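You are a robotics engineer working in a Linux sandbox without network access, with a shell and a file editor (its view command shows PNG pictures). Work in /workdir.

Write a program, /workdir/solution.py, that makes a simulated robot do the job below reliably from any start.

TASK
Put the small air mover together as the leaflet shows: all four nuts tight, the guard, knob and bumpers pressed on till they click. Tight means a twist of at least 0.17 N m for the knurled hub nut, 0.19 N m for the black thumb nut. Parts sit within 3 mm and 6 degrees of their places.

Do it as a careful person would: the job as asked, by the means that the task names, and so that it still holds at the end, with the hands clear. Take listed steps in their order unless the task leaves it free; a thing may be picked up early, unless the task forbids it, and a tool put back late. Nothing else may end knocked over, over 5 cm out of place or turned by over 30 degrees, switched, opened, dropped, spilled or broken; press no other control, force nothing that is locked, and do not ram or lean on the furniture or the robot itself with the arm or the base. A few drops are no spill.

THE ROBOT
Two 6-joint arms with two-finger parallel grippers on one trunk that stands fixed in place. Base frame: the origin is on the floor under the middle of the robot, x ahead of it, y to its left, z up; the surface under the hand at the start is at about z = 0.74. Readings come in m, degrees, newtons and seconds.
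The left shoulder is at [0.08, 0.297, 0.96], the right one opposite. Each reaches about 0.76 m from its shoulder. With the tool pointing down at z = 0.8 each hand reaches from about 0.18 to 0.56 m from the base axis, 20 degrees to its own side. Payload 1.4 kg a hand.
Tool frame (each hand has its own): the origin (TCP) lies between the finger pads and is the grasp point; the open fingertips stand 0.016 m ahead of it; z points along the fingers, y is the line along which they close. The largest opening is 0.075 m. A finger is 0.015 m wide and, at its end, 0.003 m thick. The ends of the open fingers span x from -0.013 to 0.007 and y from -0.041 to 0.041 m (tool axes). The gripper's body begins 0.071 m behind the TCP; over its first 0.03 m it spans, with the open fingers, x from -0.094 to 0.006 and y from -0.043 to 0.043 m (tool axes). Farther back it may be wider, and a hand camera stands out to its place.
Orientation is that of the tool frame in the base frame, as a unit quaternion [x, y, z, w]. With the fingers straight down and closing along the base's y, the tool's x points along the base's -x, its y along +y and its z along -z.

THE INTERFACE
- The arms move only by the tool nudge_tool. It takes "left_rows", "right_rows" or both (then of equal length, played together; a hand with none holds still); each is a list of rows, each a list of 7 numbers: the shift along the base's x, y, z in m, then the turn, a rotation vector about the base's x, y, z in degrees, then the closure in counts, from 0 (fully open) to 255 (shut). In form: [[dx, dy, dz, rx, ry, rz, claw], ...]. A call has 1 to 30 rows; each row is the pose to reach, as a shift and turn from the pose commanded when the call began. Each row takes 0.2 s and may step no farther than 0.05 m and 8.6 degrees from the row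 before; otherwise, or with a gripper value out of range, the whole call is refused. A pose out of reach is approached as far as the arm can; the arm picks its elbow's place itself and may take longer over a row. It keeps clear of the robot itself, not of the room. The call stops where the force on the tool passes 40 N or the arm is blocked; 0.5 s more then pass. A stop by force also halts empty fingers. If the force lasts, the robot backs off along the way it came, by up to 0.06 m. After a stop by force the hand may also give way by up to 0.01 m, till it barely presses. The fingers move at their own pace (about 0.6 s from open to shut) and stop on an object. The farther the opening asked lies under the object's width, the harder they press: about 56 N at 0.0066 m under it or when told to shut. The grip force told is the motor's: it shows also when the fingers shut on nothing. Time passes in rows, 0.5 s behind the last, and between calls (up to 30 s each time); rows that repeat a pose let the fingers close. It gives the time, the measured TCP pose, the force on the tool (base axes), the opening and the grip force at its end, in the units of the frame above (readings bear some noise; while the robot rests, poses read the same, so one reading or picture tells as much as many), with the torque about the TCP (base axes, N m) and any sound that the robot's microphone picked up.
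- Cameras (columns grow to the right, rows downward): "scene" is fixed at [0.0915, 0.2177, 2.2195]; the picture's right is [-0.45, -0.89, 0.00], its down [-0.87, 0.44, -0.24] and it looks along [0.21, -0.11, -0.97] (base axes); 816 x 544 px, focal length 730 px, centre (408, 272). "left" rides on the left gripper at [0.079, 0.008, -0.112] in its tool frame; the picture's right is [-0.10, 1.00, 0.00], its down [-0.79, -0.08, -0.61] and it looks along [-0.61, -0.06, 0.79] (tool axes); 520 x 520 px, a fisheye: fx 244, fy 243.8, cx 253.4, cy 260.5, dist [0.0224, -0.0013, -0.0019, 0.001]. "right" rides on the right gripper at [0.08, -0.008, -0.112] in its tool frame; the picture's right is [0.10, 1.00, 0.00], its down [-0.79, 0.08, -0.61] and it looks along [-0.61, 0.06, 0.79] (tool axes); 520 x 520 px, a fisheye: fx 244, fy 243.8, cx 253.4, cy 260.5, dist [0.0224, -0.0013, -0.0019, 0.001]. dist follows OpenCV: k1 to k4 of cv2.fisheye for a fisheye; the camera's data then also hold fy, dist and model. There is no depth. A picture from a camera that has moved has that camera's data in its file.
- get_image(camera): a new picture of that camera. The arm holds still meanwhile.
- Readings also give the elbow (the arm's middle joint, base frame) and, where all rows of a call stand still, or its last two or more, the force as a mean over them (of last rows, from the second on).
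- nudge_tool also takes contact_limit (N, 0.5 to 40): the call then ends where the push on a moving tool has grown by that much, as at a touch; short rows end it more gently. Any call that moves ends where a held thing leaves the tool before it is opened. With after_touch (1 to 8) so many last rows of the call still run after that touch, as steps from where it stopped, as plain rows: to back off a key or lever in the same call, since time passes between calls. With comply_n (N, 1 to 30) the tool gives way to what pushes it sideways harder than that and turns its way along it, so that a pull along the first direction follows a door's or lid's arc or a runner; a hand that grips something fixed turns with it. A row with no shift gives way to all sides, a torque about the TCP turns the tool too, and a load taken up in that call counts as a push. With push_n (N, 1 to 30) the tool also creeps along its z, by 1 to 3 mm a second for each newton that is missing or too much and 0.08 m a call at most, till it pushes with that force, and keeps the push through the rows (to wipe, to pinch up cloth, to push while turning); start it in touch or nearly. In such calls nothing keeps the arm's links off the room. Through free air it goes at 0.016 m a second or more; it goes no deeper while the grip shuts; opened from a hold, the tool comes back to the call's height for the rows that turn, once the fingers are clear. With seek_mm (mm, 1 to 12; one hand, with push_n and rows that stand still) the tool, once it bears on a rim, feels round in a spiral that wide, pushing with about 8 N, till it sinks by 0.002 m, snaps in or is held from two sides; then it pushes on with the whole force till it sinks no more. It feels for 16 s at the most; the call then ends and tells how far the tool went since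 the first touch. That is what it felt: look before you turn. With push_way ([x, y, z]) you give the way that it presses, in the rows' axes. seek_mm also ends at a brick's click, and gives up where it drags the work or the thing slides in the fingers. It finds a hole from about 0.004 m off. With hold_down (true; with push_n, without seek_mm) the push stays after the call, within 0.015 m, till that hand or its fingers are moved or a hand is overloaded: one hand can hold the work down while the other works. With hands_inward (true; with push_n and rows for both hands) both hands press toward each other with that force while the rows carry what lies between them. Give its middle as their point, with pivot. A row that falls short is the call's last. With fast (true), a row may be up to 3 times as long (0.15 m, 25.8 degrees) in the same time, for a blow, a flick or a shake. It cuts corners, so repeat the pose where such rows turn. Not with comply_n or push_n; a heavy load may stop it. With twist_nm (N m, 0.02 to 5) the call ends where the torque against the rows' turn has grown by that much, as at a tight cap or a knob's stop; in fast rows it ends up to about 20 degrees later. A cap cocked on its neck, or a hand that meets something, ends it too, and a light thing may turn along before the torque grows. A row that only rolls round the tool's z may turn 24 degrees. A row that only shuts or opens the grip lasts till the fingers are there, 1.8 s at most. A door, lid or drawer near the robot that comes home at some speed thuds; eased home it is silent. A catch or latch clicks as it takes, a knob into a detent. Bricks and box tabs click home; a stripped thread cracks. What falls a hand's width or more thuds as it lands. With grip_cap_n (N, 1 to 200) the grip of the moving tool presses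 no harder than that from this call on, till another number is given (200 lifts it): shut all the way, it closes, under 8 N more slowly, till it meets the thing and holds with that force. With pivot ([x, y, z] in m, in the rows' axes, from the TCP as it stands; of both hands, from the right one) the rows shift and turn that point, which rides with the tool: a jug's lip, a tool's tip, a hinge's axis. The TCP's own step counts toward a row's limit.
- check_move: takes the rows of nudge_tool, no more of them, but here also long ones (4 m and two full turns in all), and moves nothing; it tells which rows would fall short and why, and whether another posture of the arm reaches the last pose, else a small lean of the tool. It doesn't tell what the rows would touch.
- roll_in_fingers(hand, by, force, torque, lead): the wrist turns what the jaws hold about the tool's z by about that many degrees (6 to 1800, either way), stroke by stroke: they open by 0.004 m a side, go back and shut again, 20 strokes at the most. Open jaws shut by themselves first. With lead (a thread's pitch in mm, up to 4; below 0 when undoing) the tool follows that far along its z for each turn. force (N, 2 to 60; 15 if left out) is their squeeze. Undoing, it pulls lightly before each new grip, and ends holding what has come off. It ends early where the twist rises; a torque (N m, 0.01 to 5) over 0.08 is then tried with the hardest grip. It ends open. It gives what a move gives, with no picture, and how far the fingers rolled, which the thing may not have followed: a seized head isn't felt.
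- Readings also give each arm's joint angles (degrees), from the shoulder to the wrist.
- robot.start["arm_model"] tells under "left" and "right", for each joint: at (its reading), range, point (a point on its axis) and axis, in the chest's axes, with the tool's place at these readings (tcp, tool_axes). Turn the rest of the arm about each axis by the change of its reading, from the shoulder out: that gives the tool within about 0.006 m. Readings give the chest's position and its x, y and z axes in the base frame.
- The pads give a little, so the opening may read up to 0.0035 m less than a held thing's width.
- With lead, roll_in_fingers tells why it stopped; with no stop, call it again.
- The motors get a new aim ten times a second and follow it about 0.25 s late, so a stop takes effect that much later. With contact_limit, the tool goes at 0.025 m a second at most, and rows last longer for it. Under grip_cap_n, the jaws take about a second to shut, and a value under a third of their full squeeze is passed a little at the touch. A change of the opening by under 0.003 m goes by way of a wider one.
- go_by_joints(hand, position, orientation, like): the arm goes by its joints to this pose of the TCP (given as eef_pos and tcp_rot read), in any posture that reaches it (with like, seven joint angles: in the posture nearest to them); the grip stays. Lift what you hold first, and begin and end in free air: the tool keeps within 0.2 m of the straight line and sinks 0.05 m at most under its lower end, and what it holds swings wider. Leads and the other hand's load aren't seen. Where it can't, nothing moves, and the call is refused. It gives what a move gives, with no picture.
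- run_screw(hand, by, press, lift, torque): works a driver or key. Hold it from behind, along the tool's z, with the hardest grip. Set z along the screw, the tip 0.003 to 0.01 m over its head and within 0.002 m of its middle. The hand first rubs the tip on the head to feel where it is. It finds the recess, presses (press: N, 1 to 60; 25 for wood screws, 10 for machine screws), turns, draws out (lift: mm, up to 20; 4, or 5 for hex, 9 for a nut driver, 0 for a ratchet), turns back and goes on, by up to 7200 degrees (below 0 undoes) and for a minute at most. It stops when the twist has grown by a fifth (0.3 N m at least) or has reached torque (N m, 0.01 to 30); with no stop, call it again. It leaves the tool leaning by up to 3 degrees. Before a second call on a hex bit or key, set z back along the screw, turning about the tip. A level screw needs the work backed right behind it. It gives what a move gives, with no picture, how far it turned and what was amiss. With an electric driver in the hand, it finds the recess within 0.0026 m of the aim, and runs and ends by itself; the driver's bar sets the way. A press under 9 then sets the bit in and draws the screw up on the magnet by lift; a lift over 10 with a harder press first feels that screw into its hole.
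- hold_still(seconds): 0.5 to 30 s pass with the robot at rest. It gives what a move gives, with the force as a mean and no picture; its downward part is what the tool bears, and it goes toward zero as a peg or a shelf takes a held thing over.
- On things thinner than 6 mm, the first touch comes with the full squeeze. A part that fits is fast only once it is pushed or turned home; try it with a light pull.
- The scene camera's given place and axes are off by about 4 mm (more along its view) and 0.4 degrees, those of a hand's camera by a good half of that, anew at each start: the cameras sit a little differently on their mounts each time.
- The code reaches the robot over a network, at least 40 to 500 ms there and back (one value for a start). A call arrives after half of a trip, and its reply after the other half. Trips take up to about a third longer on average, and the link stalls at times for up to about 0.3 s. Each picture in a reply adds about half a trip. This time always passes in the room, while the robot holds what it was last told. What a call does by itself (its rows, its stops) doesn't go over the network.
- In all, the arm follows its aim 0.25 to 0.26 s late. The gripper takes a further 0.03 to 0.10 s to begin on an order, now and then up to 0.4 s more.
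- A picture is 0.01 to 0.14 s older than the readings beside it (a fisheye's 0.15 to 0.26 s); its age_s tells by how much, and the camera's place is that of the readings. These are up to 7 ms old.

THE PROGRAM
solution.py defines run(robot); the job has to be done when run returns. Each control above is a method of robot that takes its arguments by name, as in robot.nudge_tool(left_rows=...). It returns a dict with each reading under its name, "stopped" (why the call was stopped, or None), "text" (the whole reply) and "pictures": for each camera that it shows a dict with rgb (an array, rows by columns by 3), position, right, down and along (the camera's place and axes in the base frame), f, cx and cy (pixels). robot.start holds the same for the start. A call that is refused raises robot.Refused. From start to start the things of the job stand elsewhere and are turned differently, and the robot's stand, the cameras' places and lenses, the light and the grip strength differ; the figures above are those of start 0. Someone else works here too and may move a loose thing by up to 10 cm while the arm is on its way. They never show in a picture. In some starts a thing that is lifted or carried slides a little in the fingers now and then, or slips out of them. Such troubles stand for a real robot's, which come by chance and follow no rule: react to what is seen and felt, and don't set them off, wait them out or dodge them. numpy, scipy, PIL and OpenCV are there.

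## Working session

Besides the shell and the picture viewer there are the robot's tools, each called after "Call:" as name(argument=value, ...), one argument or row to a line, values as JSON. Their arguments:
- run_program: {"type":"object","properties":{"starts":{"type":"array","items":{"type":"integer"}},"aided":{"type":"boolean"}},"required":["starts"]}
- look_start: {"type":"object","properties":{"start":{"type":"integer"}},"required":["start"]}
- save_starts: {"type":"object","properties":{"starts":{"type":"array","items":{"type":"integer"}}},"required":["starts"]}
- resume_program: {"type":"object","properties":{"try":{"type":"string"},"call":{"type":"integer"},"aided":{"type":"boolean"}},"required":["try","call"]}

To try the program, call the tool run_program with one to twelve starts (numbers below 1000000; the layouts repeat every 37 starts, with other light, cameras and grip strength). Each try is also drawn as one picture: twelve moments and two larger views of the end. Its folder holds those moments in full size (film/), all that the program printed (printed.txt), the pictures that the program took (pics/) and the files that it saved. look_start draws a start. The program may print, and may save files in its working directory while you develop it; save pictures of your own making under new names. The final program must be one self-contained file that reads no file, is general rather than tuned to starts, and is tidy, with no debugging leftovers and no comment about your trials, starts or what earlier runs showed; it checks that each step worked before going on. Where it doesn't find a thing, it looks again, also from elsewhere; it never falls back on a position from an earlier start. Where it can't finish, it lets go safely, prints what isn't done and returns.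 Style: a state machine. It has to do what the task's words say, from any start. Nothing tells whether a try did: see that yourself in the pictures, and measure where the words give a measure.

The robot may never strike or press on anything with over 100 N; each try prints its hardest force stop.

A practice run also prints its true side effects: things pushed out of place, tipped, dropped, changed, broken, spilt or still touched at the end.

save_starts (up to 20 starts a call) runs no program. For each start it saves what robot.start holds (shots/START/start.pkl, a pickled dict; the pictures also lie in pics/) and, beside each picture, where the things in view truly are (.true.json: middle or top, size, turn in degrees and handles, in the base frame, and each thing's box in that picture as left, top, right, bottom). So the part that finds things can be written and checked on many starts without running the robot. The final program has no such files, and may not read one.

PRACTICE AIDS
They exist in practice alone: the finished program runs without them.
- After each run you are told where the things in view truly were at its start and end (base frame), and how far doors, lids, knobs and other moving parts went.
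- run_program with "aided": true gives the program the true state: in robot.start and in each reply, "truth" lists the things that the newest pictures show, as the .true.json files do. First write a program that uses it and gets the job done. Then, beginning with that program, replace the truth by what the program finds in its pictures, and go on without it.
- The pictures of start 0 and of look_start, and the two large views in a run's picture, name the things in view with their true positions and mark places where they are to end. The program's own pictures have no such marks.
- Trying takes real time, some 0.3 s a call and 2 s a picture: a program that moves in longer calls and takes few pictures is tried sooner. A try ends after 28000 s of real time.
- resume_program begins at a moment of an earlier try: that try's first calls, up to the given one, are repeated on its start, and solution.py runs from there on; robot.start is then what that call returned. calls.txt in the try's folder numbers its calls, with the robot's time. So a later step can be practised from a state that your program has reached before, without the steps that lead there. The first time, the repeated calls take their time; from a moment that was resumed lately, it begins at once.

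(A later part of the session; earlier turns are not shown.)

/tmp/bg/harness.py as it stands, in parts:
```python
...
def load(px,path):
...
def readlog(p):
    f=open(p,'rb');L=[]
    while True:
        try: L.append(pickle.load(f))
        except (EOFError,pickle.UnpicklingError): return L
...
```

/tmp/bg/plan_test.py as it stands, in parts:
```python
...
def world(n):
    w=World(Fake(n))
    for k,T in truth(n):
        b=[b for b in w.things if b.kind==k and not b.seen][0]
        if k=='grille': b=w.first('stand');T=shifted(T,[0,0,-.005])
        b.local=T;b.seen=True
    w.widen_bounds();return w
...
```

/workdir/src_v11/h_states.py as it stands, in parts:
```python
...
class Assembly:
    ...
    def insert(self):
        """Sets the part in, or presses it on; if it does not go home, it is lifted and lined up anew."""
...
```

```bash
cd /workdir; cat src/h_states.py
```

```text
# ---------------------------------------------------------------- a part in the hand

def hold_spread(part, slide, swing, tight):
    """The covariance of a held part, in the tool's frame: it is free along the pads, and tight across them.

    The smaller the part, the less it swings, as the pads cover more of it.
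    """
    swing *= min(1, part.shape.radius / 0.045) ** 1.5
    M = lever(part.local[:3, 3] - PAD)
    P = spread([slide / 2, tight, slide / 2], [2 * tight, swing, 2 * tight])
    P[:3, :3] += np.outer(part.local[:3, 2], part.local[:3, 2]) * (slide * MM) ** 2
    if len(part.grip.lines) == len(LINES):
        P[3:, 3:] += np.outer(part.local[:3, 2], part.local[:3, 2]) * (swing * DEG) ** 2
    if part.kind == 'upper':
        P += spread([0, 0.2, 0], [swing, 0, swing / 1.5])
    return M @ P @ M.T


def attach(world, arm, part, hold):
    """Notes that the shut jaws have centred and squared the part."""
    local = inverse(arm.pose) @ part.pose
    spot = carried(hold, PAD[None])
    axis = local[:3, 2] * [1, 0, 1]
    R = local[:3, :3] if part.lean else turn(np.cross(local[:3, 2], axis / norm(axis))) @ local[:3, :3]
    if part.kind == 'grille':
        R = turn(np.cross(R @ hold[:3, 1], [0, 1, 0])) @ R
    part.local = frame(R, carried(local, spot)[0] * [1, 0, 1] - R @ spot[0])
    world.belief.reset(part, arm, arm.pose @ part.local, hold_spread(part, 1.5, 1.0, 0.3))
    arm.held, part.seen = part, True


def tool_for(arm, pose):
    """The tool's pose that gives the held part this pose, or the nearest one that is as good."""
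    part = arm.held
    off = yaw_of(part.pose) - yaw_of(pose)
    if part.kind in PERIOD:
        off -= wrapped(off, PERIOD[part.kind])
    return pose @ upright(0, 0, 0, off) @ inverse(part.local)


def levelled(pose, height):
    return upright(*pose[:2, 3], height, yaw_of(pose))


# ---------------------------------------------------------------- the job

State = enum.Enum('State', 'SURVEY CHOOSE SEARCH ARRANGE REACH GRASP DRAG RIGHT CARRY ALIGN FEEL INSERT RELEASE '
                           'SCREW RECOVER FINISH')


class Assembly:
    """The state machine: each state does one step, checks it, and names the next state."""

    MOST_DRAGS, MOST_TROUBLES, MOST_LEGS = 4, 8, 30
    # The camera judges distance least well, so one attempt after another aims nearer or farther (mm).
    ATTEMPTS = (0.4, 1.8, -1.2, 0.4, 3, -2.5, 1, -0.5)
    CANTS = (0, 5, -5, 11, -11, 18, -18)

    def __init__(self, robot):
        self.robot, self.world = robot, World(robot)
        self.shell = self.world.first('lower')
        self.seats = [Seat(kind, self.world.first(base), upright(x * MM, y * MM, rest * MM), (entry - rest) * MM, fastening)
                      for kind, base, spots, rest, entry, fastening in LEAFLET for x, y in spots]
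        self.seat, self.leg, self.arm, self.wanted = self.seats[0], None, self.world.arms[0], None
        self.shell_goal, self.settled, self.drags, self.blocked_at = None, None, 0, []
        self.troubles, self.legs = collections.Counter(), collections.Counter()

    def run(self, state=State.SURVEY):
        while state is not None:
            state = self.step(state)

    def step(self, state):
        try:
            return getattr(self, state.name.lower())()
        except (Trouble, self.robot.Refused) as trouble:
            print(f'{self.seat.kind}, {state.name.lower()}: {trouble}')
            self.troubles[self.seat] += 1
            self.world.failures.append(self.arm.pose)
            return State.RECOVER if self.troubles[self.seat] <= self.MOST_TROUBLES else State.FINISH

    def loose(self, kind):
        """The parts of this kind that are in sight and not yet on their seats."""
        seated = [seat.part for seat in self.seats]
        return [b for b in self.world.things if b.kind == kind and b.root.seen and b not in seated]

    def survey(self):
        world = self.world
        for arm, post in itertools.product(world.arms, LOOKOUTS):
            world.look_from(arm, post)
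        for arm, post in itertools.product(world.arms, MORE_LOOKOUTS[:len(MORE_LOOKOUTS) // 2]):
            if world.unseen():
                world.look_from(arm, post)
        world.widen_bounds()
        return State.CHOOSE

    def choose(self):
        """Decides what has to be done next for the first open step of the leaflet."""
        if all(seat.done for seat in self.seats):
            return State.FINISH
        if self.seat.done:
            self.world.failures.clear()
        seat = self.seat = next(seat for seat in self.seats if not seat.done)
        self.legs[seat] += 1
        if self.legs[seat] > self.MOST_LEGS:
            return State.FINISH
        if not self.shell.seen or not (seat.part or self.loose(seat.kind)):
            self.wanted = seat.kind if self.shell.seen else 'lower'
            return State.SEARCH
        if seat.part:
            return State.SCREW
        if self.settled is None or norm(self.settled - self.shell.place) > 0.04:
            return State.ARRANGE
        for part in sorted(self.loose(seat.kind), key=lambda b: norm(b.place - seat.pose[:3, 3])):
            self.leg = plan_leg(self.world, part, seat)
            if np.isfinite(self.leg.cost):
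                return State.REACH
        for part in self.loose(seat.kind):
            part.root.seen = False
        raise Trouble('no hand can take the part to its seat')

    def search(self):
        """Looks for what is wanted from more and more places, beginning near where it was last.

        If that fails, it may have been taken for another small thing, so all of these are to be found anew.
        """
        world = self.world
        missing = [b.root for b in world.things if b.kind == self.wanted and not b.root.seen]
        last = max((b.place for b in missing), key=lambda place: place[0])
        for arm in sorted(world.arms, key=lambda arm: norm(arm.root - last)):
            for post in sorted(LOOKOUTS + MORE_LOOKOUTS, key=lambda post: norm(arm.post(*post)[:3, 3] - last)):
                world.look_from(arm, post)
                if any(b.seen for b in missing):
                    world.widen_bounds()
                    return State.CARRY if self.arm.held else State.CHOOSE
        for thing in world.things:
            thing.seen &= thing.parent is not None or thing.shape.radius > 0.025
        self.troubles[self.seat] += self.MOST_TROUBLES // 2
        raise Trouble(f'the {self.wanted} is not to be found')

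    def arrange(self):
        """Brings the lower shell within easy reach of both hands, first putting aside what is in its way."""
        world = self.world
        if self.shell_goal is None:
            self.shell_goal = plan_shell(world, [seat for seat in self.seats if not seat.done])
        way = way_between(self.shell.pose, self.shell_goal)
        blockers, trapped = in_the_way(world, self.shell, way), shut_off(world, self.shell, way[-1])
        with imagined(self.shell, local=way[-1]):
            costs_later = {b: pick_cost(world, b) for b in trapped}
        first = blockers + [b for b in trapped if pick_cost(world, b) <= costs_later[b]]
        if not blockers and self.drags < self.MOST_DRAGS and norm(difference(way[-1], way[0])) > 0.01:
            first.append(self.shell)
        legs = (plan_drag(world, b, way[-1], b.grip) if b is self.shell else plan_aside(world, b, way)
                for b in first + [b for b in trapped if b not in first])
        self.leg = next((leg for leg in legs if np.isfinite(leg.cost)), None)
        if self.leg:
            return State.REACH
        self.shell_goal, self.settled = None, self.shell.place
        return State.CHOOSE

    def reach(self):
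        """Brings the open hand over the part and sees that the part is still as planned."""
        leg, arm = self.leg, self.leg.arm
        self.arm, planned = arm, leg.part.pose
        arm.open_to(leg.grip.opening)
        self.world.travel(arm, shifted(planned @ leg.hold, (leg.overlap + 0.02) * UP))
        self.world.judge_posture(arm, self.world.look(arm), leg.part)
        off = difference(leg.part.pose, planned)
        return State.GRASP if leg.part.root.seen and norm(off[:3]) < 0.008 and norm(off[3:]) < 10 * DEG else State.CHOOSE

    def grasp(self):
        leg, arm, part = self.leg, self.arm, self.leg.part
        over = shifted(part.pose @ leg.hold, (leg.overlap + 0.008) * UP)
        if norm(difference(over, arm.pose)[:2]) > 0.004:
            arm.steer(over)
        if arm.steer(over, part.pose @ leg.hold, speed=0.01):
            raise Trouble('the fingers met something')
        self.world.look(arm)
        off = norm(difference(part.pose @ leg.hold, arm.pose)[:3])
        if not part.root.seen or off > 0.007:
            raise Trouble('the part is not between the fingers')
        if off > 0.002:
            arm.steer(part.pose @ leg.hold)
        arm.grip((leg.grip.width - 13) * MM, grip_cap_n=200)
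        if not max(leg.grip.width - 5, 2) < arm.gap / MM < leg.grip.width + 3:
            self.world.belief.loosen(part, flat(3, 2))
            raise Trouble('the jaws did not shut on the part')
        if part is self.shell or leg.grip in PEG_GRIPS:
            return State.DRAG
        lift = LIFT + self.seat.gates[0] * (part.parent is not None and part.kind != 'grille')
        attach(self.world, arm, part, leg.hold)
        arm.shift(lift * UP, 0.01)
        return State.RIGHT if leg.righting else State.CARRY

    def drag(self):
        arm, shell, goal = self.arm, self.leg.part, self.leg.seat.pose
        self.drags, self.shell_goal = self.drags + 1, None
        hold = inverse(shell.pose) @ arm.pose
        if not arm.move(*(way_between(shell.pose, goal)[1:] @ hold), speed=0.01, rest=2):
            arm.move(nudged(goal @ hold, difference(goal @ hold, arm.pose)), speed=0.006, rest=2)
        self.world.belief.reset(shell, None, levelled(arm.pose @ inverse(hold), TABLE), flat(6, 5))
        self.let_go(self.leg.grip.opening, 0.045)
        self.world.look(arm, Belief.WIDE)
        return State.CHOOSE

    def right(self):
        """Turns a toppled part in the air, lets go of it on the table and looks how it has come to rest."""
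        world, leg, arm, part = self.world, self.leg, self.arm, self.leg.part
        goal = leg.seat.pose @ leg.hold
        world.travel(arm, shifted(goal, LIFT * UP))
        self.check_hold()
        arm.steer(goal)
        self.let_go(leg.grip.opening, leg.overlap + 0.025)
        part.local, part.parent = leg.seat.pose, None
        expected = upright(*part.middle[:2], TABLE, yaw_of(part.pose)) @ part.shape.resting(part.lean * 90 * DEG)
        world.belief.reset(part, None, expected, flat(5, 10))
        world.look(arm, Belief.WIDE)
        return State.CHOOSE

    def check_hold(self):
        if not self.arm.gripping:
            raise Trouble('the part has slipped from the fingers')

    def carry(self):
        """Takes the held part to over its seat, or to a free place if this hold does not serve there."""
        world, arm, part, seat = self.world, self.arm, self.arm.held, self.leg.seat
        self.check_hold()
        if seat.base and not seat.base.root.seen:
            self.wanted = seat.base.root.kind
            return State.SEARCH
        turns = upright(0, 0, 0, np.arange(0, 6.28, PERIOD.get(part.kind, 5 * DEG)))
        tools = seat.pose @ turns @ inverse(part.local)
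        costs = tool_costs(world, arm, part, tools, seat.approach)
        if not np.isfinite(costs.min()):
            self.leg.seat = self.spare_seat()
            return State.CARRY
        world.travel(arm, shifted(tools[costs.argmin()], seat.approach * UP))
        self.check_hold()
        self.blocked_at = []
        return State.ALIGN

    def spare_seat(self, for_good=False):
        """A free place on the table for the held part, or the grille's stand; if need be, the part is canted there."""
        world, arm, part = self.world, self.arm, self.arm.held
        choices = [[Seat(part.kind, None, pose) for pose in free_poses(world, part)]]
        if part.kind == 'grille':
            choices = [[Seat('grille', world.first('stand'), upright(0, 0, 5 * MM), 16 * MM)]] + choices * for_good
        turns = upright(0, 0, 0, np.arange(0, 6.28, PERIOD.get(part.kind, 45 * DEG)))
        for seats, angle in itertools.product(filter(None, choices), self.CANTS):
            R = turn(angle * DEG * part.local[1, :3])
            cant = frame(R, -(part.shape.points @ R[2]).min() * UP)
            tools = np.array([seat.pose for seat in seats])[:, None] @ cant @ turns @ inverse(part.local)
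            costs = tool_costs(world, arm, part, tools, seats[0].approach).min(1)
            costs += [3 * norm(seat.pose[:3, 3] - part.place) for seat in seats]
            if np.isfinite(costs.min()) and cant[2, 3] < 0.012:
                return replace(seats[costs.argmin()], cant=cant)
        raise Trouble('this hold serves neither at the seat nor at a spare place')

    def watch(self, slide, swing, first=False):
        """Looks at the held part, allowing that it has moved in the fingers by about so much (mm, degrees)."""
        world, part = self.world, self.arm.held
        self.check_hold()
        world.belief.loosen(part, hold_spread(part, slide, swing, 0.1))
        world.look(self.arm, Belief.WIDE if first else Belief.NARROW, World.SURE if first else World.HIDDEN)
        if part.match < World.SURE:
            world.belief.loosen(part, hold_spread(part, 3, 8, 0.2))
            world.look(self.arm, Belief.WIDE, World.HIDDEN)
        if part.shown and part.match < 0.3 and self.leg.seat.base:
            raise Trouble('the part does not show between the fingers as it should')

    def aim_offset(self):
        seat, away = self.leg.seat, (self.arm.held.place - self.arm.camera.place) * [1, 1, 0]
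        return self.ATTEMPTS[seat.attempts % len(self.ATTEMPTS)] * MM * away / norm(away)

    def over_seat(self, height):
        """The tool's pose with the held part so high over its seat."""
        return shifted(tool_for(self.arm, self.leg.seat.pose), self.aim_offset() + height * UP)

    def misalignment(self):
        """How far the held part is out of line with its seat, as a share of what is good enough."""
        part, seat = self.arm.held, self.leg.seat
        lean, yaw = seat.skew(part)
        return max(norm((seat.miss(part) - self.aim_offset())[:2]) / 0.0015,
                   lean / min(3 * DEG, 0.003 / part.shape.radius), abs(yaw) / min(2 * DEG, 0.0012 / part.shape.radius))

    def align(self):
        """Lowers the part to just over its seat, looking and correcting until it lines up."""
        arm, part, seat = self.arm, self.arm.held, self.leg.seat
        planned = seat.pose
        self.watch(1.5, 3, True)
        for gate in [gate for gate in seat.gates if gate == seat.depth or gate < seat.miss(part)[2]]:
            for _ in range(5):
                off = difference(seat.pose, planned)
                if seat.base and (not seat.base.root.seen or norm(off[:3]) > 0.015 or norm(off[3:]) > 10 * DEG):
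                    return State.CARRY
                halfway = max((seat.miss(part)[2] + gate + HOVER) / 2, gate + HOVER)
                arm.steer(self.over_seat(halfway), self.over_seat(gate + HOVER))
                if seat.base is None:
                    return State.INSERT
                self.watch(0.3, 0.7)
                if self.misalignment() < 1:
                    break
            if self.misalignment() > 2.5:
                raise Trouble('the part does not come in line with its seat')
        return State.FEEL if seat.fastening == 'screw' and len(self.blocked_at) % 3 == 0 else State.INSERT

    def descend(self, aside=0.0):
        """Lowers the part into the mouth of its seat, or so far to one side of it."""
        seat = self.leg.seat
        plunge = 0.007 if seat.fastening == 'screw' else 0.0085
        poses = [self.over_seat(seat.depth + height) for height in (HOVER / 2, -plunge)]
        self.arm.steer(*shifted(np.array(poses), aside * self.arm.pose[:3, 1]), speed=0.005)

    def feel(self):
        """Sets a nut on its stud off centre, to learn how far down the hand gets when the nut does not go on."""
        arm, seat, heights = self.arm, self.leg.seat, []
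        for aside in (0.0062, 0.009):
            self.descend(aside * (-1) ** len(self.blocked_at))
            heights.append(arm.read[2, 3])
            beside = norm(seat.miss(arm.held)[:2]) > 0.0042
            self.lift_off(seat.depth + HOVER)
            if beside:
                break
        self.blocked_at.append(max(heights))
        return State.ALIGN

    def insert(self):
        """Sets the part in, or presses it on; if it does not go home, it is lifted and lined up anew."""
        arm, seat = self.arm, self.leg.seat
        if seat.base is None:
            arm.steer(self.over_seat(-0.002))
            return State.RELEASE
        clicks = arm.clicks
        self.descend()
        if self.press_home(clicks) if seat.fastening == 'press' else self.has_entered() and self.set_home():
            return State.RELEASE
        seat.attempts += 1
        if seat.attempts % 4 == 0:
            raise Trouble('the part does not go home on its seat')
        self.lift_off(seat.depth + HOVER)
        return State.ALIGN

    def press_home(self, clicks):
        """Presses step by step until there has been one click more."""
        for _ in range(6):
            if self.arm.clicks == clicks and self.arm.told('wrist_force')[2] < 20:
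                self.arm.shift(-0.003 * UP, 0.004, 1)
        return self.arm.clicks > clicks

    def has_entered(self):
        """Whether the part has gone into the mouth of its seat: a nut deeper than beside it, all else freely."""
        arm, seat = self.arm, self.leg.seat

        def free(depth):
            return seat.miss(arm.held)[2] < seat.depth - depth and arm.told('wrist_force')[2] < 6.5

        if seat.fastening == 'screw':
            self.blocked_at.append(arm.read[2, 3])
            return arm.read[2, 3] < max(self.blocked_at) - 0.002
        if seat.depth < 0.02 or not free(0.003):
            return free(0.003)
        arm.shift(-0.006 * UP, 0.005, 1)
        return free(0.007)

    def set_home(self):
        """Lowers a part that has passed the mouth of its seat the rest of the way, and sees that it got there."""
        arm, part, seat = self.arm, self.arm.held, self.leg.seat
        for beyond in (0.003, 0.004):
            arm.shift(-max(seat.miss(part)[2] + beyond, 0) * UP, 0.006, 1)
            self.watch(0.5, 1)
            if not 0.003 < seat.miss(part)[2] < 0.006:
                break
        return seat.miss(part)[2] < 0.003 and norm(seat.miss(part)[:2]) < 0.005

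    def lift_off(self, height):
        arm = self.arm
        arm.ease()
        arm.shift(max(height - self.leg.seat.miss(arm.held)[2], HOVER) * UP, 0.008, 1)

    def let_go(self, gap, lift):
        """Takes the push off the hand, opens it and lifts it."""
        arm = self.arm
        arm.ease()
        arm.grip(gap, grip_cap_n=200)
        arm.held = None
        arm.shift(lift * UP, 0.012, 1)

    def release(self):
        """Lets go of the part and sees that it stays where it was put."""
        world, arm, part, seat = self.world, self.arm, self.arm.held, self.leg.seat
        self.check_hold()
        seat.cant = np.eye(4)
        pose = levelled(part.pose, seat.pose[2, 3])
        world.belief.reset(part, seat.base, pose, spread([1, 1, 2], [1, 1, 2]) if seat.base else flat(2, 2))
        world.belief.loosen(self.shell, flat(1, 0.5))
        self.let_go(self.leg.grip.opening, self.leg.overlap + 0.02)
        world.look(arm)
        if seat.base is None:
            return State.CHOOSE
        if seat.base.root.seen and part.match < 0.3:
            world.lose(part)
            raise Trouble('the part has not stayed on its seat')
        if norm(seat.miss(part)) > 0.0045 or max(np.abs(seat.skew(part))) > 6 * DEG:
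            if seat.fastening != 'press':
                world.belief.loosen(part, spread(3, 3))
                raise Trouble('the part sits askew')
            print(f'The {part.kind} has clicked on, but seems to sit askew.')
        world.belief.reset(part, seat.base, levelled(part.pose, seat.pose[2, 3]), spread(0.4, 0.3))
        seat.part, seat.done = part, seat.fastening != 'screw'
        return State.CHOOSE

    def screw(self):
        """Runs a nut down with light, quick strokes and tightens it with the full grip."""
        world, seat, nut = self.world, self.seat, self.seat.part
        grip, (length, pitch) = nut.grip, THREADS[nut.kind]
        arm, tilt, first, last = plan_strokes(world, nut, shifted(seat.pose, -length * UP))
        self.arm = arm

        def sunk():
            return min(length, pitch * seat.turned / 360)

        def tools(lines):
            return shifted(seat.pose, -sunk() * UP) @ hold_pose(grip, tilt, 90, lines)

        def line():
            x, y, _ = arm.pose[:3, 1] @ seat.pose[:3, :3]
            return (first + last) / 2 + wrapped(np.arctan2(-y, -x) / DEG - (first + last) / 2, 360)

        def swing(end, step, sink=0.0, **options):
            start, count = line(), int(abs(end - line()) / step) + 1
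            share = np.arange(1, count + 1) / count
            poses = shifted(tools(start + (end - start) * share), -sink * np.outer(share, UP))
            return arm.play(arm.reading_for(poses), 1, fast=bool(step > 6), **options), start - line()

        def stroke(end, step, squeeze, twist):
            """Turns the nut; returns whether it held against this twist."""
            arm.grip(0, grip_cap_n=squeeze)
            if abs(arm.gap / MM - grip.width + 1) > 3.5:
                raise Trouble('the jaws did not shut on the nut')
            stopped, angle = swing(end, step, 0.0015, twist_nm=twist)
            seat.turned += angle
            arm.grip(grip.opening)
            if stopped:
                arm.rebase()
            nut.local = levelled(nut.local, seat.local[2, 3] - sunk())
            return 'torque' in (stopped or '')

        def centre():
            world.belief.loosen(self.shell, flat(1.5, 1))
            world.look(arm)
            off = norm(difference(tools(first), arm.pose)[:2])
            if not self.shell.seen or off > 0.012:
                raise Trouble('the shell has moved')
            if norm(difference(tools(first), arm.pose)[:3]) > 0.0015:
                arm.steer(tools(first))

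        arm.open_to(grip.opening)
        world.travel(arm, shifted(tools(first), 0.028 * UP))
        centre()
        quick, snug = 20 - 12 * np.sin(tilt), False
        for count in itertools.count():
            if count % 3 == 0:
                centre()
            if not snug:
                snug = stroke(last, quick, 15, 0.15)
            elif stroke(max(last, first - 70), 3, 200, 0.27) and seat.turned > 0.6 * 360 * length / pitch:
                break
            else:
                snug = False
            swing(first, quick)
            if seat.turned > 2 * 360 * length / pitch or count > 100:
                seat.turned = 0.0
                raise Trouble('the nut does not come tight')
        arm.shift(0.03 * UP, 0.012, 1)
        nut.local = levelled(nut.local, seat.local[2, 3] - length)
        world.belief.loosen(nut, spread([0, 0, 2], 0))
        world.belief.loosen(self.shell, flat(1.5, 1))
        world.look(arm)
        seat.done = True
        return State.CHOOSE

    def recover(self):
        """Backs the hand out of the trouble; a part that is still held is tried again, or put down and gripped anew."""
        arm = self.arm
        if arm.held and not arm.gripping:
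            self.world.lose(arm.held)
            arm.held = None
        if arm.held and self.leg.righting:
            return State.RIGHT
        if arm.held:
            self.lift_off(self.leg.seat.gates[0] + 0.015)
            if self.troubles[self.seat] % 2 == 0:
                self.leg.seat = self.spare_seat()
            return State.CARRY
        close = self.world.clearance(arm.pose[None], arm.outline())[0] < 0.025
        self.let_go(arm.gap + 0.013, 0.04 * close)
        self.world.look(arm, Belief.WIDE)
        return State.CHOOSE

    def finish(self):
        """Puts down what is still held, takes the hands away and tells what is left undone."""
        arm = self.arm
        with contextlib.suppress(Trouble, self.robot.Refused):
            if arm.held and self.leg.righting:
                self.right()
            elif arm.held:
                self.leg.seat = self.spare_seat(for_good=True)
                self.carry()
                self.align()
                self.insert()
                self.release()
        for arm in self.world.arms:
            with contextlib.suppress(Trouble, self.robot.Refused):
                self.world.park(arm)
        left = [seat.kind + ' (not tight)' * bool(seat.part) for seat in self.seats if not seat.done]
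        print('Not done: ' + ', '.join(left) if left else 'The air mover is assembled.')


def run(robot):
    Assembly(robot).run()
```

```bash
cd /workdir/dev; export OMP_NUM_THREADS=1 OPENBLAS_NUM_THREADS=1; cat > t60.py <<'E'
from harness import *
import glob
for f in sorted(glob.glob('/workdir/runs/028_start72/snap/*.pkl')):
    A,st=load(None,f)
    if st.name!='CHOOSE': continue
    print(f[-8:-4],A.seat.kind,[(np.round(b.place*1e3).astype(int).tolist(),int(b.seen),int(b.upset),b.lean) for b in A.world.things if b.kind=='bumper'],A.world.bounds.ravel())
E
python t60.py | cut -c1-220; python - <<'E'
import sys;sys.path.insert(0,'/workdir/dev')
from harness import *
L=readlog('/workdir/runs/028_start72/log.pkl')
for t in L[0]['r']['truth']: print(t['name'],t['centre'],t.get('size'),t.get('yaw'))
E
```

```text
0022 mount [([477, 125, 740], 1, 0, 0), ([699, 70, 740], 1, 0, 0), ([706, 31, 740], 1, 0, 0)] [ 0.21 -0.56  0.72  0.46]
0034 mount [([475, 126, 740], 1, 0, 0), ([698, 71, 740], 1, 0, 0), ([705, 32, 740], 1, 0, 0)] [ 0.21 -0.56  0.72  0.46]
0050 mount [([474, 126, 740], 1, 0, 0), ([696, 70, 740], 1, 0, 0), ([703, 31, 740], 1, 0, 0)] [ 0.21 -0.56  0.72  0.46]
0069 mount [([474, 125, 740], 1, 0, 0), ([734, 163, 757], 1, 1, 2), ([721, 16, 740], 1, 0, 0)] [ 0.21 -0.56  0.72  0.46]
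0095 mount [([473, 126, 740], 1, 0, 0), ([734, 162, 757], 1, 1, 2), ([721, 14, 740], 1, 0, 0)] [ 0.21 -0.56  0.72  0.46]
0113 mount [([473, 126, 740], 1, 0, 0), ([734, 162, 757], 1, 1, 2), ([721, 14, 740], 1, 0, 0)] [ 0.21 -0.56  0.72  0.46]
0134 motor [([473, 126, 740], 1, 0, 0), ([734, 163, 757], 1, 1, 2), ([721, 14, 740], 1, 0, 0)] [ 0.21 -0.56  0.72  0.46]
0153 impeller [([474, 126, 740], 1, 0, 0), ([734, 162, 757], 1, 1, 2), ([721, 14, 740], 1, 0, 0)] [ 0.21 -0.56  0.72  0.46]
0244 hub nut [([474, 125, 740], 1, 0, 0), ([734, 162, 757], 1, 1, 2), ([721, 14, 740], 1, 0, 0)] [ 0.21 -0.56  0.72  0.46]
0262 knob [([474, 126, 740], 1, 0, 0), ([734, 162, 757], 1, 1, 2), ([721, 14, 740], 1, 0, 0)] [ 0.21 -0.56  0.72  0.46]
0290 capacitor [([474, 125, 740], 1, 0, 0), ([734, 162, 757], 1, 1, 2), ([721, 14, 740], 1, 0, 0)] [ 0.21 -0.56  0.72  0.46]
0310 grille [([474, 125, 740], 1, 0, 0), ([733, 162, 757], 1, 1, 2), ([720, 14, 740], 1, 0, 0)] [ 0.21 -0.56  0.72  0.46]
0325 upper [([473, 126, 740], 1, 0, 0), ([318, 141, 740], 1, 1, 0), ([720, 14, 740], 1, 0, 0)] [ 0.21 -0.56  0.72  0.46]
0348 upper [([473, 126, 740], 1, 0, 0), ([318, 140, 740], 1, 1, 0), ([720, 14, 740], 1, 0, 0)] [ 0.21 -0.56  0.72  0.46]
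0442 nut [([473, 126, 740], 1, 0, 0), ([318, 140, 740], 1, 1, 0), ([721, 15, 740], 1, 0, 0)] [ 0.21 -0.56  0.72  0.46]
0538 nut [([473, 126, 740], 1, 0, 0), ([318, 140, 740], 1, 1, 0), ([689, 82, 750], 1, 1, 1)] [ 0.21 -0.56  0.72  0.46]
0622 nut [([473, 126, 740], 1, 0, 0), ([318, 140, 740], 1, 1, 0), ([689, 82, 750], 1, 1, 1)] [ 0.21 -0.56  0.72  0.46]
0638 bumper [([420, 209, 740], 1, 0, 0), ([318, 140, 740], 1, 1, 0), ([712, 77, 750], 1, 1, 1)] [ 0.21 -0.56  0.72  0.46]
0654 bumper [([420, 209, 740], 1, 0, 0), ([476, -14, 831], 1, 0, 0), ([713, 78, 750], 1, 1, 1)] [ 0.21 -0.56  0.72  0.46]
0670 bumper [([398, 87, 831], 1, 0, 0), ([476, -13, 831], 1, 0, 0), ([713, 78, 750], 1, 1, 1)] [ 0.21 -0.56  0.72  0.46]
0674 bumper [([398, 88, 831], 1, 0, 0), ([476, -13, 831], 1, 0, 0), ([670, 30, 750], 1, 1, 1)] [ 0.21 -0.56  0.72  0.46]
0683 bumper [([398, 88, 831], 1, 0, 0), ([476, -12, 831], 1, 0, 0), ([670, 31, 750], 1, 1, 1)] [ 0.21 -0.56  0.72  0.46]
0688 bumper [([398, 88, 831], 1, 0, 0), ([476, -12, 831], 1, 0, 0), ([670, 31, 750], 1, 1, 1)] [ 0.21 -0.56  0.72  0.46]
0696 bumper [([398, 88, 831], 1, 0, 0), ([476, -12, 831], 1, 0, 0), ([723, -57, 750], 1, 1, 1)] [ 0.21 -0.56  0.72  0.46]
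0700 bumper [([398, 88, 831], 1, 0, 0), ([476, -12, 831], 1, 0, 0), ([723, -57, 750], 0, 1, 1)] [ 0.21 -0.56  0.72  0.46]
0709 bumper [([398, 88, 831], 1, 0, 0), ([477, -11, 832], 1, 0, 0), ([687, -174, 750], 1, 1, 1)] [ 0.21 -0.56  0.72  0.46]
0714 bumper [([398, 88, 831], 1, 0, 0), ([477, -11, 832], 1, 0, 0), ([686, -174, 750], 1, 1, 1)] [ 0.21 -0.56  0.72  0.46]
0723 bumper [([398, 88, 831], 1, 0, 0), ([477, -11, 832], 1, 0, 0), ([731, -168, 750], 1, 1, 1)] [ 0.21 -0.56  0.72  0.46]
0725 bumper [([398, 88, 831], 1, 0, 0), ([477, -11, 832], 1, 0, 0), ([731, -168, 750], 0, 1, 1)] [ 0.21 -0.56  0.72  0.46]
0735 bumper [([398, 88, 832], 1, 0, 0), ([477, -11, 832], 1, 0, 0), ([737, -180, 750], 1, 1, 1)] [ 0.21 -0.56  0.75  0.46]
0743 bumper [([398, 88, 831], 1, 0, 0), ([477, -11, 832], 1, 0, 0), ([736, -180, 750], 0, 1, 1)] [ 0.21 -0.56  0.75  0.46]
0745 bumper [([398, 88, 831], 1, 0, 0), ([477, -11, 832], 1, 0, 0), ([761, -198, 750], 1, 1, 1)] [ 0.21 -0.56  0.77  0.46]
lower fan shell [0.404, -0.045, 0.792] [0.225, 0.228, 0.104] -93.0
rubber motor mount [0.311, 0.375, 0.747] [0.02, 0.02, 0.014] -32.0
rubber motor mount [0.222, 0.041, 0.747] [0.02, 0.02, 0.014] 17.0
rubber motor mount [0.32, 0.332, 0.747] [0.02, 0.02, 0.014] 178.0
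fan motor [0.281, -0.273, 0.771] [0.093, 0.083, 0.063] 152.0
white impeller [0.456, -0.266, 0.754] [0.132, 0.132, 0.028] -9.0
green capacitor [0.268, -0.543, 0.763] [0.026, 0.026, 0.046] 110.0
snout grille [0.535, -0.435, 0.784] [0.005, 0.063, 0.078] -90.0
upper fan shell [0.52, 0.389, 0.771] [0.225, 0.2, 0.062] 129.0
knurled hub nut [0.287, -0.413, 0.747] [0.024, 0.024, 0.014] -15.0
inlet guard [0.389, -0.426, 0.753] [0.11, 0.11, 0.027] -90.0
yellow speed knob [0.287, 0.225, 0.749] [0.028, 0.028, 0.018] 26.0
black thumb nut [0.453, 0.193, 0.748] [0.026, 0.026, 0.015] 137.0
black thumb nut [0.274, 0.119, 0.748] [0.026, 0.026, 0.015] -36.0
black thumb nut [0.245, -0.088, 0.748] [0.026, 0.026, 0.015] -130.0
rubber bumper [0.323, 0.143, 0.749] [0.02, 0.02, 0.018] -33.0
```

```bash
cd /workdir; ls -la runs/*/log.pkl | awk '{print $5/1e6, $9}' | sed 's#runs/##;s#/log.pkl##' | tr '\n' ';' | cut -c1-4000; echo; cat dev/dry.py | head -90
```

```text
0.413513 004_start1;1.38327 005_start1;1.38316 005_start5;8.58361 006_start38;31.0084 008_start1;5.74531 009_start1;9.14513 010_start1;5.12653 011_start1;21.4533 012_start1;12.7938 014_start0;12.7934 014_start1;12.7938 014_start10;12.7934 014_start11;12.7935 014_start2;12.7938 014_start3;12.7934 014_start4;12.7933 014_start5;12.7933 014_start6;12.7934 014_start7;12.7935 014_start8;12.7934 014_start9;3.42808 016_start1;3.42881 016_start10;3.42675 016_start12;3.42896 016_start3;35.0053 018_start13;28.5844 021_start26;6.6118 023_start52;27.7222 024_start82;34.1403 024_start87;174.077 028_start155;174.434 028_start33;179.01 028_start35;163.362 028_start57;145.358 028_start59;171.653 028_start60;150.307 028_start69;161.293 028_start70;161.041 028_start71;159.361 028_start72;174.164 028_start73;172.74 028_start98;

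"""Kinematic dry run of the real state machine: perfect sight, random arm errors, slides and pushes."""
import sys,glob,io,contextlib as cl
from harness import *
from core import *
START=pickle.load(open('/workdir/shots/3/start.pkl','rb'))
ERR=np.load('/workdir/dev/arm_errors.npy')
OWN=pickle.load(open('/workdir/dev/own_errors.pkl','rb'))
LOW=np.array([-148,-88,20,-88,-88,-118])*DEG;HIGH=np.array([148,118,175,88,88,118])*DEG
def layouts():
    if os.path.exists('/workdir/dev/layouts.pkl'): return pickle.load(open('/workdir/dev/layouts.pkl','rb'))
    class F: start=START
    out={}
    for d in sorted(glob.glob('/workdir/runs/0*/snap')):
        n=int(d.split('start')[1][:-5])%37;f=sorted(glob.glob(d+'/*.pkl'))
        try: B,st=load(F,f[0])
        except Exception: continue
        if not hasattr(B,'world') or int(f[0][-8:-4])>80 or B.world.unseen(): continue
        out[n]=[(b.kind,upright(*b.place[:2],TABLE,yaw_of(b.pose))) for b in B.world.things if b.parent is None]
    extra={33:"lower .576 -.02 -92,mount .398 .338 0,mount .515 .25 0,mount .62 .132 0,motor .499 -.215 -69,impeller .713 -.253 0,capacitor .527 -.359 0,stand .685 -.385 -90,upper .676 .284 -97,hub_nut .397 -.153 0,guard .602 -.521 0,knob .519 .359 41,nut .44 .298 0,nut .505 .494 0,nut .53 .183 0,bumper .488 .294 0,bumper .438 .248 0,bumper .428 .05 0",
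     35:"lower .404 -.045 -93,mount .311 .375 0,mount .222 .041 0,mount .32 .332 0,motor .281 -.273 152,impeller .456 -.266 0,capacitor .268 -.543 0,stand .535 -.435 -90,upper .52 .389 129,hub_nut .287 -.413 0,guard .389 -.426 0,knob .287 .225 26,nut .453 .193 0,nut .274 .119 0,nut .245 -.088 0,bumper .323 .143 0,bumper .37 .25 0,bumper .25 .3 0",
     32:"lower .451 .027 -90,mount .356 .301 0,mount .361 .254 0,mount .719 .092 0,motor .401 -.168 -84,impeller .637 -.193 0,capacitor .297 -.105 0,stand .585 -.335 -90,upper .506 .342 3,hub_nut .285 .02 0,guard .437 -.368 0,knob .459 .198 46,nut .301 .083 0,nut .301 .228 0,nut .317 .178 0,bumper .382 .601 0,bumper .3 .4 0,bumper .33 .5 0",
     34:"lower .548 -.039 -171,mount .366 .135 0,mount .46 .182 0,mount .45 .313 0,motor .337 -.296 27,impeller .527 -.284 0,capacitor .326 -.502 0,stand .585 -.435 -90,upper .646 .239 89,hub_nut .374 -.069 0,guard .458 -.482 0,knob .365 .035 81,nut .325 .377 0,nut .303 -.155 0,nut .306 .005 0,bumper .39 .087 0,bumper .35 .25 0,bumper .45 .42 0",
     36:"lower .442 -.043 -89,mount .258 .345 0,mount .314 .313 0,mount .349 .112 0,motor .349 -.249 74,impeller .598 -.266 0,capacitor .409 -.535 0,stand .535 -.385 -90,upper .481 .265 175,hub_nut .236 -.269 0,guard .394 -.399 0,knob .282 .401 -86,nut .265 .043 0,nut .4 .489 0,nut .285 .208 0,bumper .371 .421 0,bumper .25 .13 0,bumper .26 -.1 0"}
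    for n,t in extra.items():
        out[n]=[]
        for e in t.split(','):
            k,x,y,a=e.split();k=k.replace('_',' ');R=about(2,float(a)*DEG)
            out[n].append((k,frame(R,np.array([float(x),float(y),TABLE])-R@np.r_[OFFS.get(k,(0,0)),0]*1e-3)))
    pickle.dump(out,open('/workdir/dev/layouts.pkl','wb'));return out
class Fake:
    class Refused(Exception): pass
    def __init__(s):
        s.start=START;s.state={k:v for k,v in START.items() if k!='pictures'};s.n=0;s.rows=0
        s.cmd={h:frame(Rotation.from_quat(START[h+'_tcp_rot']).as_matrix(),START[h+'_eef_pos']) for h in ROOTS};s.width={h:0 for h in ROOTS}
    def nudge_tool(s,left_rows=None,right_rows=None,fast=False,twist_nm=None,**k):
        h='left' if left_rows else 'right';rows=np.array(left_rows or right_rows);s.n+=1;s.rows+=len(rows);A=s.A;stop=None
        if not np.isfinite(rows).all(): raise s.Refused('nan')
        P=[s.cmd[h]]+[nudged(s.cmd[h],r[:6]*np.repeat([1,DEG],3)) for r in rows]
        for a,b in zip(P,P[1:]):
            d=difference(b,a)
            if norm(d[:3])>.05*(1+2*fast) or norm(d[3:])>8.6*DEG*(1+2*fast): raise s.Refused('step too long')
        T=P[-1]
        for p in P[1:]:
            q=joints_for(ROOTS[h],p);c=tool_at(ROOTS[h],np.clip(q,LOW,HIGH));d=difference(c,p)
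            if norm(d[:3])>.008 or norm(d[3:])>3*DEG: stop='short';T=c;print('   SHORT',np.degrees(q));break
        s.cmd[h]=T;T=tool_at(ROOTS[h],np.clip(joints_for(ROOTS[h],T)-[a for a in A.world.arms if a.name==h][0].next_lead,LOW,HIGH))
        gap=.075*(1-rows[-1,6]/255)
        if A.state==State.GRASP and gap<A.leg.grip.width*MM: s.width[h]=(A.leg.grip.width-.7)*MM
        if A.state==State.SCREW and gap==0: s.width[h]=(A.seat.part.grip.width-1)*MM
        if gap>s.width[h]: s.width[h]=0
        if twist_nm: stop='torque';A.seat.turned=2000
        s.state=dict(s.state,**{h+'_tcp_rot':Rotation.from_matrix(T[:3,:3]).as_quat(),h+'_eef_pos':T[:3,3],h+'_finger_gap':max(gap,s.width[h]),'text':'','stopped':stop})
        return s.state
def look(w,arm,*a,**k):
    for b in w.things:
        b.match,b.shown=.8,50
        if b.parent is None and b.place[0]>0: b.seen=True
def patch():
    World.look=look;World.judge_posture=lambda *a:None;Arm.LAG=np.zeros(6);Arm.next_lead=0
class Dry(Assembly):
    fail=.25;slide=.15;push=.04;verbose=False
    def setup(s,L,rng,jitter,own=None):
        w=s.world;s.rng=rng;s.robot.A=s;s.trace=[]
        for i,a in enumerate(w.arms):
            e=ERR[rng.integers(len(ERR))]*.6 if own is None else own[i]+.2*(ERR[rng.integers(len(ERR))]-ERR.mean(0));e[:9]*=DEG;e[9:]*=MM;a.correct(np.r_[e,np.zeros(6)])
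        for k,T in L:
            b=[b for b in w.things if b.kind==k and not b.seen][0];b.local=T;b.seen=True
        w.widen_bounds();s.box=w.bounds.copy()
        for _ in range(jitter):
            b=rng.choice([b for b in w.things if b.parent is None and b.kind!='stand']);s.shove(b,180)
    def shove(s,b,spin=0):
        w,rng=s.world,s.rng
        for _ in range(30):
            T=shifted(b.pose,[*polar(rng.uniform(.03,.1),rng.uniform(0,360)),0])@upright(0,0,0,rng.uniform(-spin,spin)*DEG);pts=carried(T,b.shape.footprint())
            if (pts[:,:2]>s.box[0]).all() and (pts[:,:2]<s.box[1]).all() and min(o.distance(pts).min() for o in w.things if o.root is not b)>.015 and min(norm(T[:2,3]-r[:2]) for r in ROOTS.values())<.69:
                b.local=T;return
    def jolt(s,mm,deg):
        p=s.arm.held;r=s.rng
        if p is None: return
        deg*=min(1,p.shape.radius/.045)**1.5
        M=frame(about(1,r.normal()*deg*DEG),PAD+r.normal(size=3)*[mm*MM,0,mm*MM])@frame(np.eye(3),-PAD);p.local=M@p.local
    def survey(s): return State.CHOOSE
    def has_entered(s):
        if s.rng.random()>s.fail: return True
        s.jolt(.3,2);return False
    def press_home(s,c):
        s.arm.steer(s.over_seat(0));return s.has_entered()
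    def set_home(s):
        s.arm.shift(-s.leg.seat.miss(s.arm.held)[2]*UP,.006,1);return True
    def step(s,state):
```

```bash
cd /workdir; cat src/c_vision.py
```

```text
# ---------------------------------------------------------------- pictures

class Picture:
    """A fisheye picture, with its colours taken relative to the table top."""

    def __init__(self, data):
        self.focal = np.array([data['f'], data['fy']])
        self.centre = np.array([data['cx'], data['cy']])
        self.bend = np.r_[np.array(data['dist'])[::-1], 1]
        u, _, v = np.linalg.svd(np.array([data['right'], data['down'], data['along']]).T)
        self.told = frame(u @ v, data['position'])
        self.rgb = data['rgb'].astype(np.float32)
        height, width = self.rgb.shape[:2]
        self.valid = cv2.circle(np.zeros((height, width), np.uint8), (width // 2, height // 2), 275, 1, -1)
        self.valid[:3] = self.valid[-3:] = self.valid[:, :3] = self.valid[:, -3:] = 0
        self.pose, self.colour, self.mask = None, None, None

    def project(self, points):
        local = (points - self.pose[:3, 3]) @ self.pose[:3, :3]
        r = norm(local[..., :2]) + 1e-12
        angle = np.arctan2(r, local[..., 2])
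        return self.centre + self.focal * local[..., :2] * (angle * np.polyval(self.bend, angle ** 2) / r)[..., None]

    def rays(self, pixels):
        flat = (pixels - self.centre) / self.focal
        angle = r = norm(flat) + 1e-12
        for _ in range(4):
            angle = r / np.polyval(self.bend, angle ** 2)
        return np.c_[flat * (np.sin(angle) / r)[:, None], np.cos(angle)] @ self.pose[:3, :3].T

    def sample(self, image, pixels):
        grid = pixels.astype(np.float32).reshape(len(pixels), -1, 2)
        values = cv2.remap(image, grid, None, cv2.INTER_LINEAR)
        return values.reshape(pixels.shape[:-1] + image.shape[2:])

    def cast(self, bodies, rays):
        """For each ray the depth, the index of the body met (-1: the table) and its colour."""
        eye = self.pose[:3, 3]
        depth = np.minimum((TABLE - eye[2]) / np.minimum(rays[:, 2], -1e-3), FAR - 1)
        who, colour = np.full(len(rays), -1), np.ones((len(rays), 3))
        for k, body in enumerate(bodies):
            T = body.pose
            origin, local = (eye - T[:3, 3]) @ T[:3, :3], rays @ T[:3, :3]
            to_middle = body.shape.middle - origin
            near = np.flatnonzero(to_middle @ to_middle - np.maximum(local @ to_middle, 0) ** 2 < body.shape.radius ** 2)
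            if len(near):
                t, paint = body.shape.cast(origin[None], local[near], body.light)
                first = t < depth[near]
                depth[near[first]], who[near[first]], colour[near[first]] = t[first], k, paint[first]
        return depth, who, colour

    def uncovered(self, bodies):
        """A quarter-size mask of the pixels that none of these bodies covers."""
        key = [id(b) for b in bodies]
        if self.mask is None or self.mask[0] != key:
            mask = self.valid[::4, ::4].copy()
            mask[rows, columns] = self.cast(bodies, self.rays(np.c_[columns, rows] * 4))[1] < 0
            self.mask = key, cv2.erode(mask, np.ones((3, 3)))
        return self.mask[1]

    def balance(self, bodies, fallback):
        """Finds the table's colour among the pixels that should show bare table, and returns it."""
        pixels = np.argwhere(self.valid[::8, ::8])[:, ::-1] * 8
        rays = self.rays(pixels)
        depth, who, _ = self.cast(bodies, rays)
        x, y, _ = (self.pose[:3, 3] + rays * depth[:, None]).T
        seen = self.rgb[pixels[:, 1], pixels[:, 0]][(who < 0) & (x > 0.36) & (x < 0.68) & (np.abs(y) < 0.55)]
        grey = fallback
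        if len(seen) > 60:
            logs = np.log(seen + 4)
            marks = np.c_[(logs - logs.mean(1, keepdims=True)) / 0.03, logs.mean(1) / 0.25]
            alike = norm(marks[::4, None] - marks) < 1
            grey = np.median(seen[alike[alike.sum(1).argmax()]], 0)
        self.colour = (self.rgb / grey).astype(np.float32)
        return grey

    def edges(self, body, bodies):
        """The body's edge points that should show, their pixels and normals, and the colour step across them."""
        T, eye = body.pose, self.pose[:3, 3]
        points, tangents = body.shape.edges((eye - T[:3, 3]) @ T[:3, :3])
        points, tangents = carried(T, points), tangents @ T[:3, :3].T
        pixels = self.project(points)
        keep = self.sample(self.valid, pixels) > 0
        points, tangents, pixels = points[keep], tangents[keep], pixels[keep]
        along = (self.project(points + 1e-4 * tangents) - pixels) / 1e-4
        normals = along[:, ::-1] * [-1, 1] / (norm(along)[:, None] + 1e-12)
        probes = np.vstack([pixels + k * normals for k in (0.15, -0.15, 1, -1)])
        depth, _, colour = self.cast(bodies, self.rays(probes))
        depth, colour, distance = depth.reshape(4, -1), colour.reshape(4, -1, 3), norm(points - eye)
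        step = colour[2] - colour[3]
        keep = ((depth[:2].min(0) > distance - 4 * MM) & (depth[:2].max(0) > distance - 0.8 * MM)
                & (np.abs(step).max(1) > 0.15) & (np.abs(step - colour[0] + colour[1]).max(1) < 0.05)
                & (norm(along) * distance / self.focal[0] > 0.25))
        return points[keep], pixels[keep], normals[keep], step[keep]

    def peaks(self, pixels, normals, step, reach, shiny=False):
        """Where along each normal the picture has a colour step like the expected one, and how clearly."""
        offsets = np.arange(-reach - 1, reach + 1.01, 0.5)
        wanted = step - 0.8 * step.mean(1, keepdims=True)
        line = pixels[:, None] + offsets[:, None] * normals[:, None]
        beside = normals[:, None, ::-1] * [0.8, -0.8]
        colours = sum(self.sample(self.colour, line + k * beside) for k in (-1, 0, 1)) / 3
        slope = np.einsum('nsc,nc->ns', colours[:, 2:] - colours[:, :-2], wanted) / (step * wanted).sum(1)[:, None]
        either_way = shiny & (np.ptp(step, axis=1) < 0.2)
        slope = np.where(either_way[:, None], np.abs(slope), slope) * self.sample(self.valid, line[:, 1:-1])
        left, middle, right = slope[:, :-2], slope[:, 1:-1], slope[:, 2:]
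        top = (middle >= left) & (middle > right) & (middle > 0.05)
        where = offsets[2:-2] + top * 0.25 * (left - right) / np.where(top, left - 2 * middle + right, -1)
        return where, top * np.minimum(middle / 0.2, 1)

    def slopes(self, points, pixels, normals, origin):
        """How far the pixels move along their normals for a shift and a turn (about the origin) of the points."""
        g = np.stack([((self.project(points + 1e-5 * e) - pixels) * normals).sum(1) / 1e-5 for e in np.eye(3)], 1)
        return np.c_[g, np.cross(points - origin, g)]


def matched(where, strength, expected, blur):
    """The peak that each edge point most likely belongs to, and the trust in that."""
    weight = strength * np.exp(-0.5 * ((where - expected[:, None]) / blur) ** 2)
    total = weight.sum(1)
    return (weight * where).sum(1) / (total + 1e-9), total / (total + 0.15)


# ---------------------------------------------------------------- what is believed about the world

def spread(shift, turns):
    """A covariance from the deviations of a shift (mm) and a turn (degrees)."""
    return np.diag(np.r_[np.broadcast_to(shift, 3) * MM, np.broadcast_to(turns, 3) * DEG] ** 2)


class Body:
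    """A part, a camera or the fingers: placed relative to a parent (or the room), with six error states."""

    def __init__(self, kind, shape, parent, local):
        self.kind, self.shape, self.parent, self.local, self.grip = kind, shape, parent, local, GRIPS.get(kind)
        self.slot, self.seen, self.upset = None, False, False
        self.match, self.shown = 0.0, 0

    @property
    def pose(self):
        return self.local if self.parent is None else self.parent.pose @ self.local

    @property
    def place(self):
        return self.pose[:3, 3]

    @property
    def middle(self):
        return carried(self.pose, self.shape.middle[None])[0]

    @property
    def held(self):
        return isinstance(self.parent, Arm)

    @property
    def lean(self):
        """How the thing stands, in quarter turns from upright."""
        return round(np.arccos(np.clip(self.pose[2, 2], -1, 1)) / (90 * DEG))

    @property
    def light(self):
        return 'lying' if self.lean == 1 else 'shaded' if self.held and self.shape.radius < 0.025 else 'plain'

    @property
    def root(self):
        """The thing on the table, or in a hand, that this one sits on."""
        return self.parent.root if isinstance(self.parent, Body) else self

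    def distance(self, points):
        """How far these points of the room lie from the body, up to 0.03 m."""
        T, room = self.pose, np.full(points.shape[:-1], 0.03)
        near = (np.abs(points - self.middle) < self.shape.radius + 0.03).all(-1)
        if near.any():
            room[near] = self.shape.distance((points[near] - T[:3, 3]) @ T[:3, :3])
        return room

    def model_error(self, eye):
        """What a fit cannot tell, as the model is not exact: above all, how far away a small thing is."""
        depth = np.r_[self.place - eye, 0, 0, 0] * 0.25 * MM / self.shape.radius
        return spread(0.25, 0.2) + np.outer(depth, depth)

    def sensitivity(self):
        return np.eye(6) if self.parent is None else both(self.parent.pose[:3, :3])

    def correct(self, step):
        self.local = nudged(self.local, step)


class Belief:
    """A Kalman filter over the error states of the arms and all bodies, updated by fitting edges."""

    WIDE = ((16, (8, 6, 4, 3)), (8, (3, 2, 1.5)), (4, (1.5, 1, 0.8)), (3, (0.8, 0.8)))
    NARROW = ((7, (3, 2, 1.5)), (3, (1.2, 0.8, 0.8)))

    def __init__(self):
        self.nodes, self.P = [], np.zeros((0, 0))

    def add(self, node, covariance):
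        n, k = len(self.P), len(covariance)
        node.slot = slice(n, n + k)
        self.P = np.pad(self.P, (0, k))
        self.P[node.slot, node.slot] = covariance
        self.nodes.append(node)
        return node

    def reset(self, body, parent, pose, covariance):
        body.parent, body.local = parent, pose if parent is None else inverse(parent.pose) @ pose
        self.P[body.slot] = self.P[:, body.slot] = 0
        self.P[body.slot, body.slot] = covariance

    def saved(self):
        return self.P.copy(), [dict(vars(node)) for node in self.nodes]

    def restore(self, saved):
        self.P = saved[0].copy()
        for node, values in zip(self.nodes, saved[1]):
            vars(node).update(values)

    def loosen(self, body, covariance):
        self.P[body.slot, body.slot] += covariance

    def motion(self, node, point):
        """How the node shifts at that point, and turns, with each error state."""
        H = np.zeros((6, len(self.P)))
        while node is not None:
            H[:, node.slot] += lever(point - node.pose[:3, 3]) @ node.sensitivity()
            node = node.parent
        return H

    def correct(self, step):
        for node in self.nodes:
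            if step[node.slot].any():
                node.correct(step[node.slot])

    def observe(self, row, value, error):
        """Takes in a measurement of this combination of the error states."""
        gain = self.P @ row / (row @ self.P @ row + error ** 2)
        self.P -= np.outer(gain, row @ self.P)
        self.correct(gain * value)

    def fit(self, picture, camera, subjects, bodies, schedule, hopeless=0.0, start=None):
        """Moves all estimates so that the subjects' edges meet the picture's; all bodies may hide them."""
        done, P = np.zeros(len(self.P)) if start is None else start, self.P
        self.correct(done)
        for reach, blurs in schedule:
            picture.pose = camera.pose
            terms = []
            for body in subjects:
                points, pixels, normals, step = picture.edges(body, bodies)
                body.shown = len(points) if len(points) >= 6 else 0
                if body.shown:
                    terms.append((body, picture.slopes(points, pixels, normals, body.place),
                                  *picture.peaks(pixels, normals, step, reach, body.shape.shiny)))
            if not terms:
                break
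            eye = self.motion(camera, camera.place)
            H = np.vstack([self.motion(b, b.place) - lever(b.place - camera.place) @ eye for b, *_ in terms])
            S = H @ self.P @ H.T + linalg.block_diag(*[b.model_error(camera.place) for b, *_ in terms])
            here = H @ done
            move, information, pull = np.zeros(len(H)), np.zeros_like(S), np.zeros(len(H))
            for blur in np.repeat(blurs, 3):
                for k, (body, J, where, strength) in enumerate(terms):
                    own = slice(6 * k, 6 * k + 6)
                    found, trust = matched(where, strength, J @ move[own], blur)
                    weighted = J.T * trust / (2 * blur * blur)
                    information[own, own], pull[own], body.match = weighted @ J, weighted @ found, trust.mean()
                gain = inverse(np.eye(len(S)) + information @ S)
                force = gain @ (pull + information @ here)
                move = S @ force - here
            total = self.P @ H.T @ force
            self.correct(total - done)
            done, P = total, self.P - self.P @ H.T @ gain @ information @ H @ self.P
            if joint_match(subjects)[0] < hopeless:
                break
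        picture.pose = camera.pose
        self.P = (P + P.T) / 2


def joint_match(bodies):
    """The share of these bodies' edge points that the last fit found, and their number."""
    shown = sum(b.shown for b in bodies)
    return sum(b.match * b.shown for b in bodies) / max(shown, 1), shown
```

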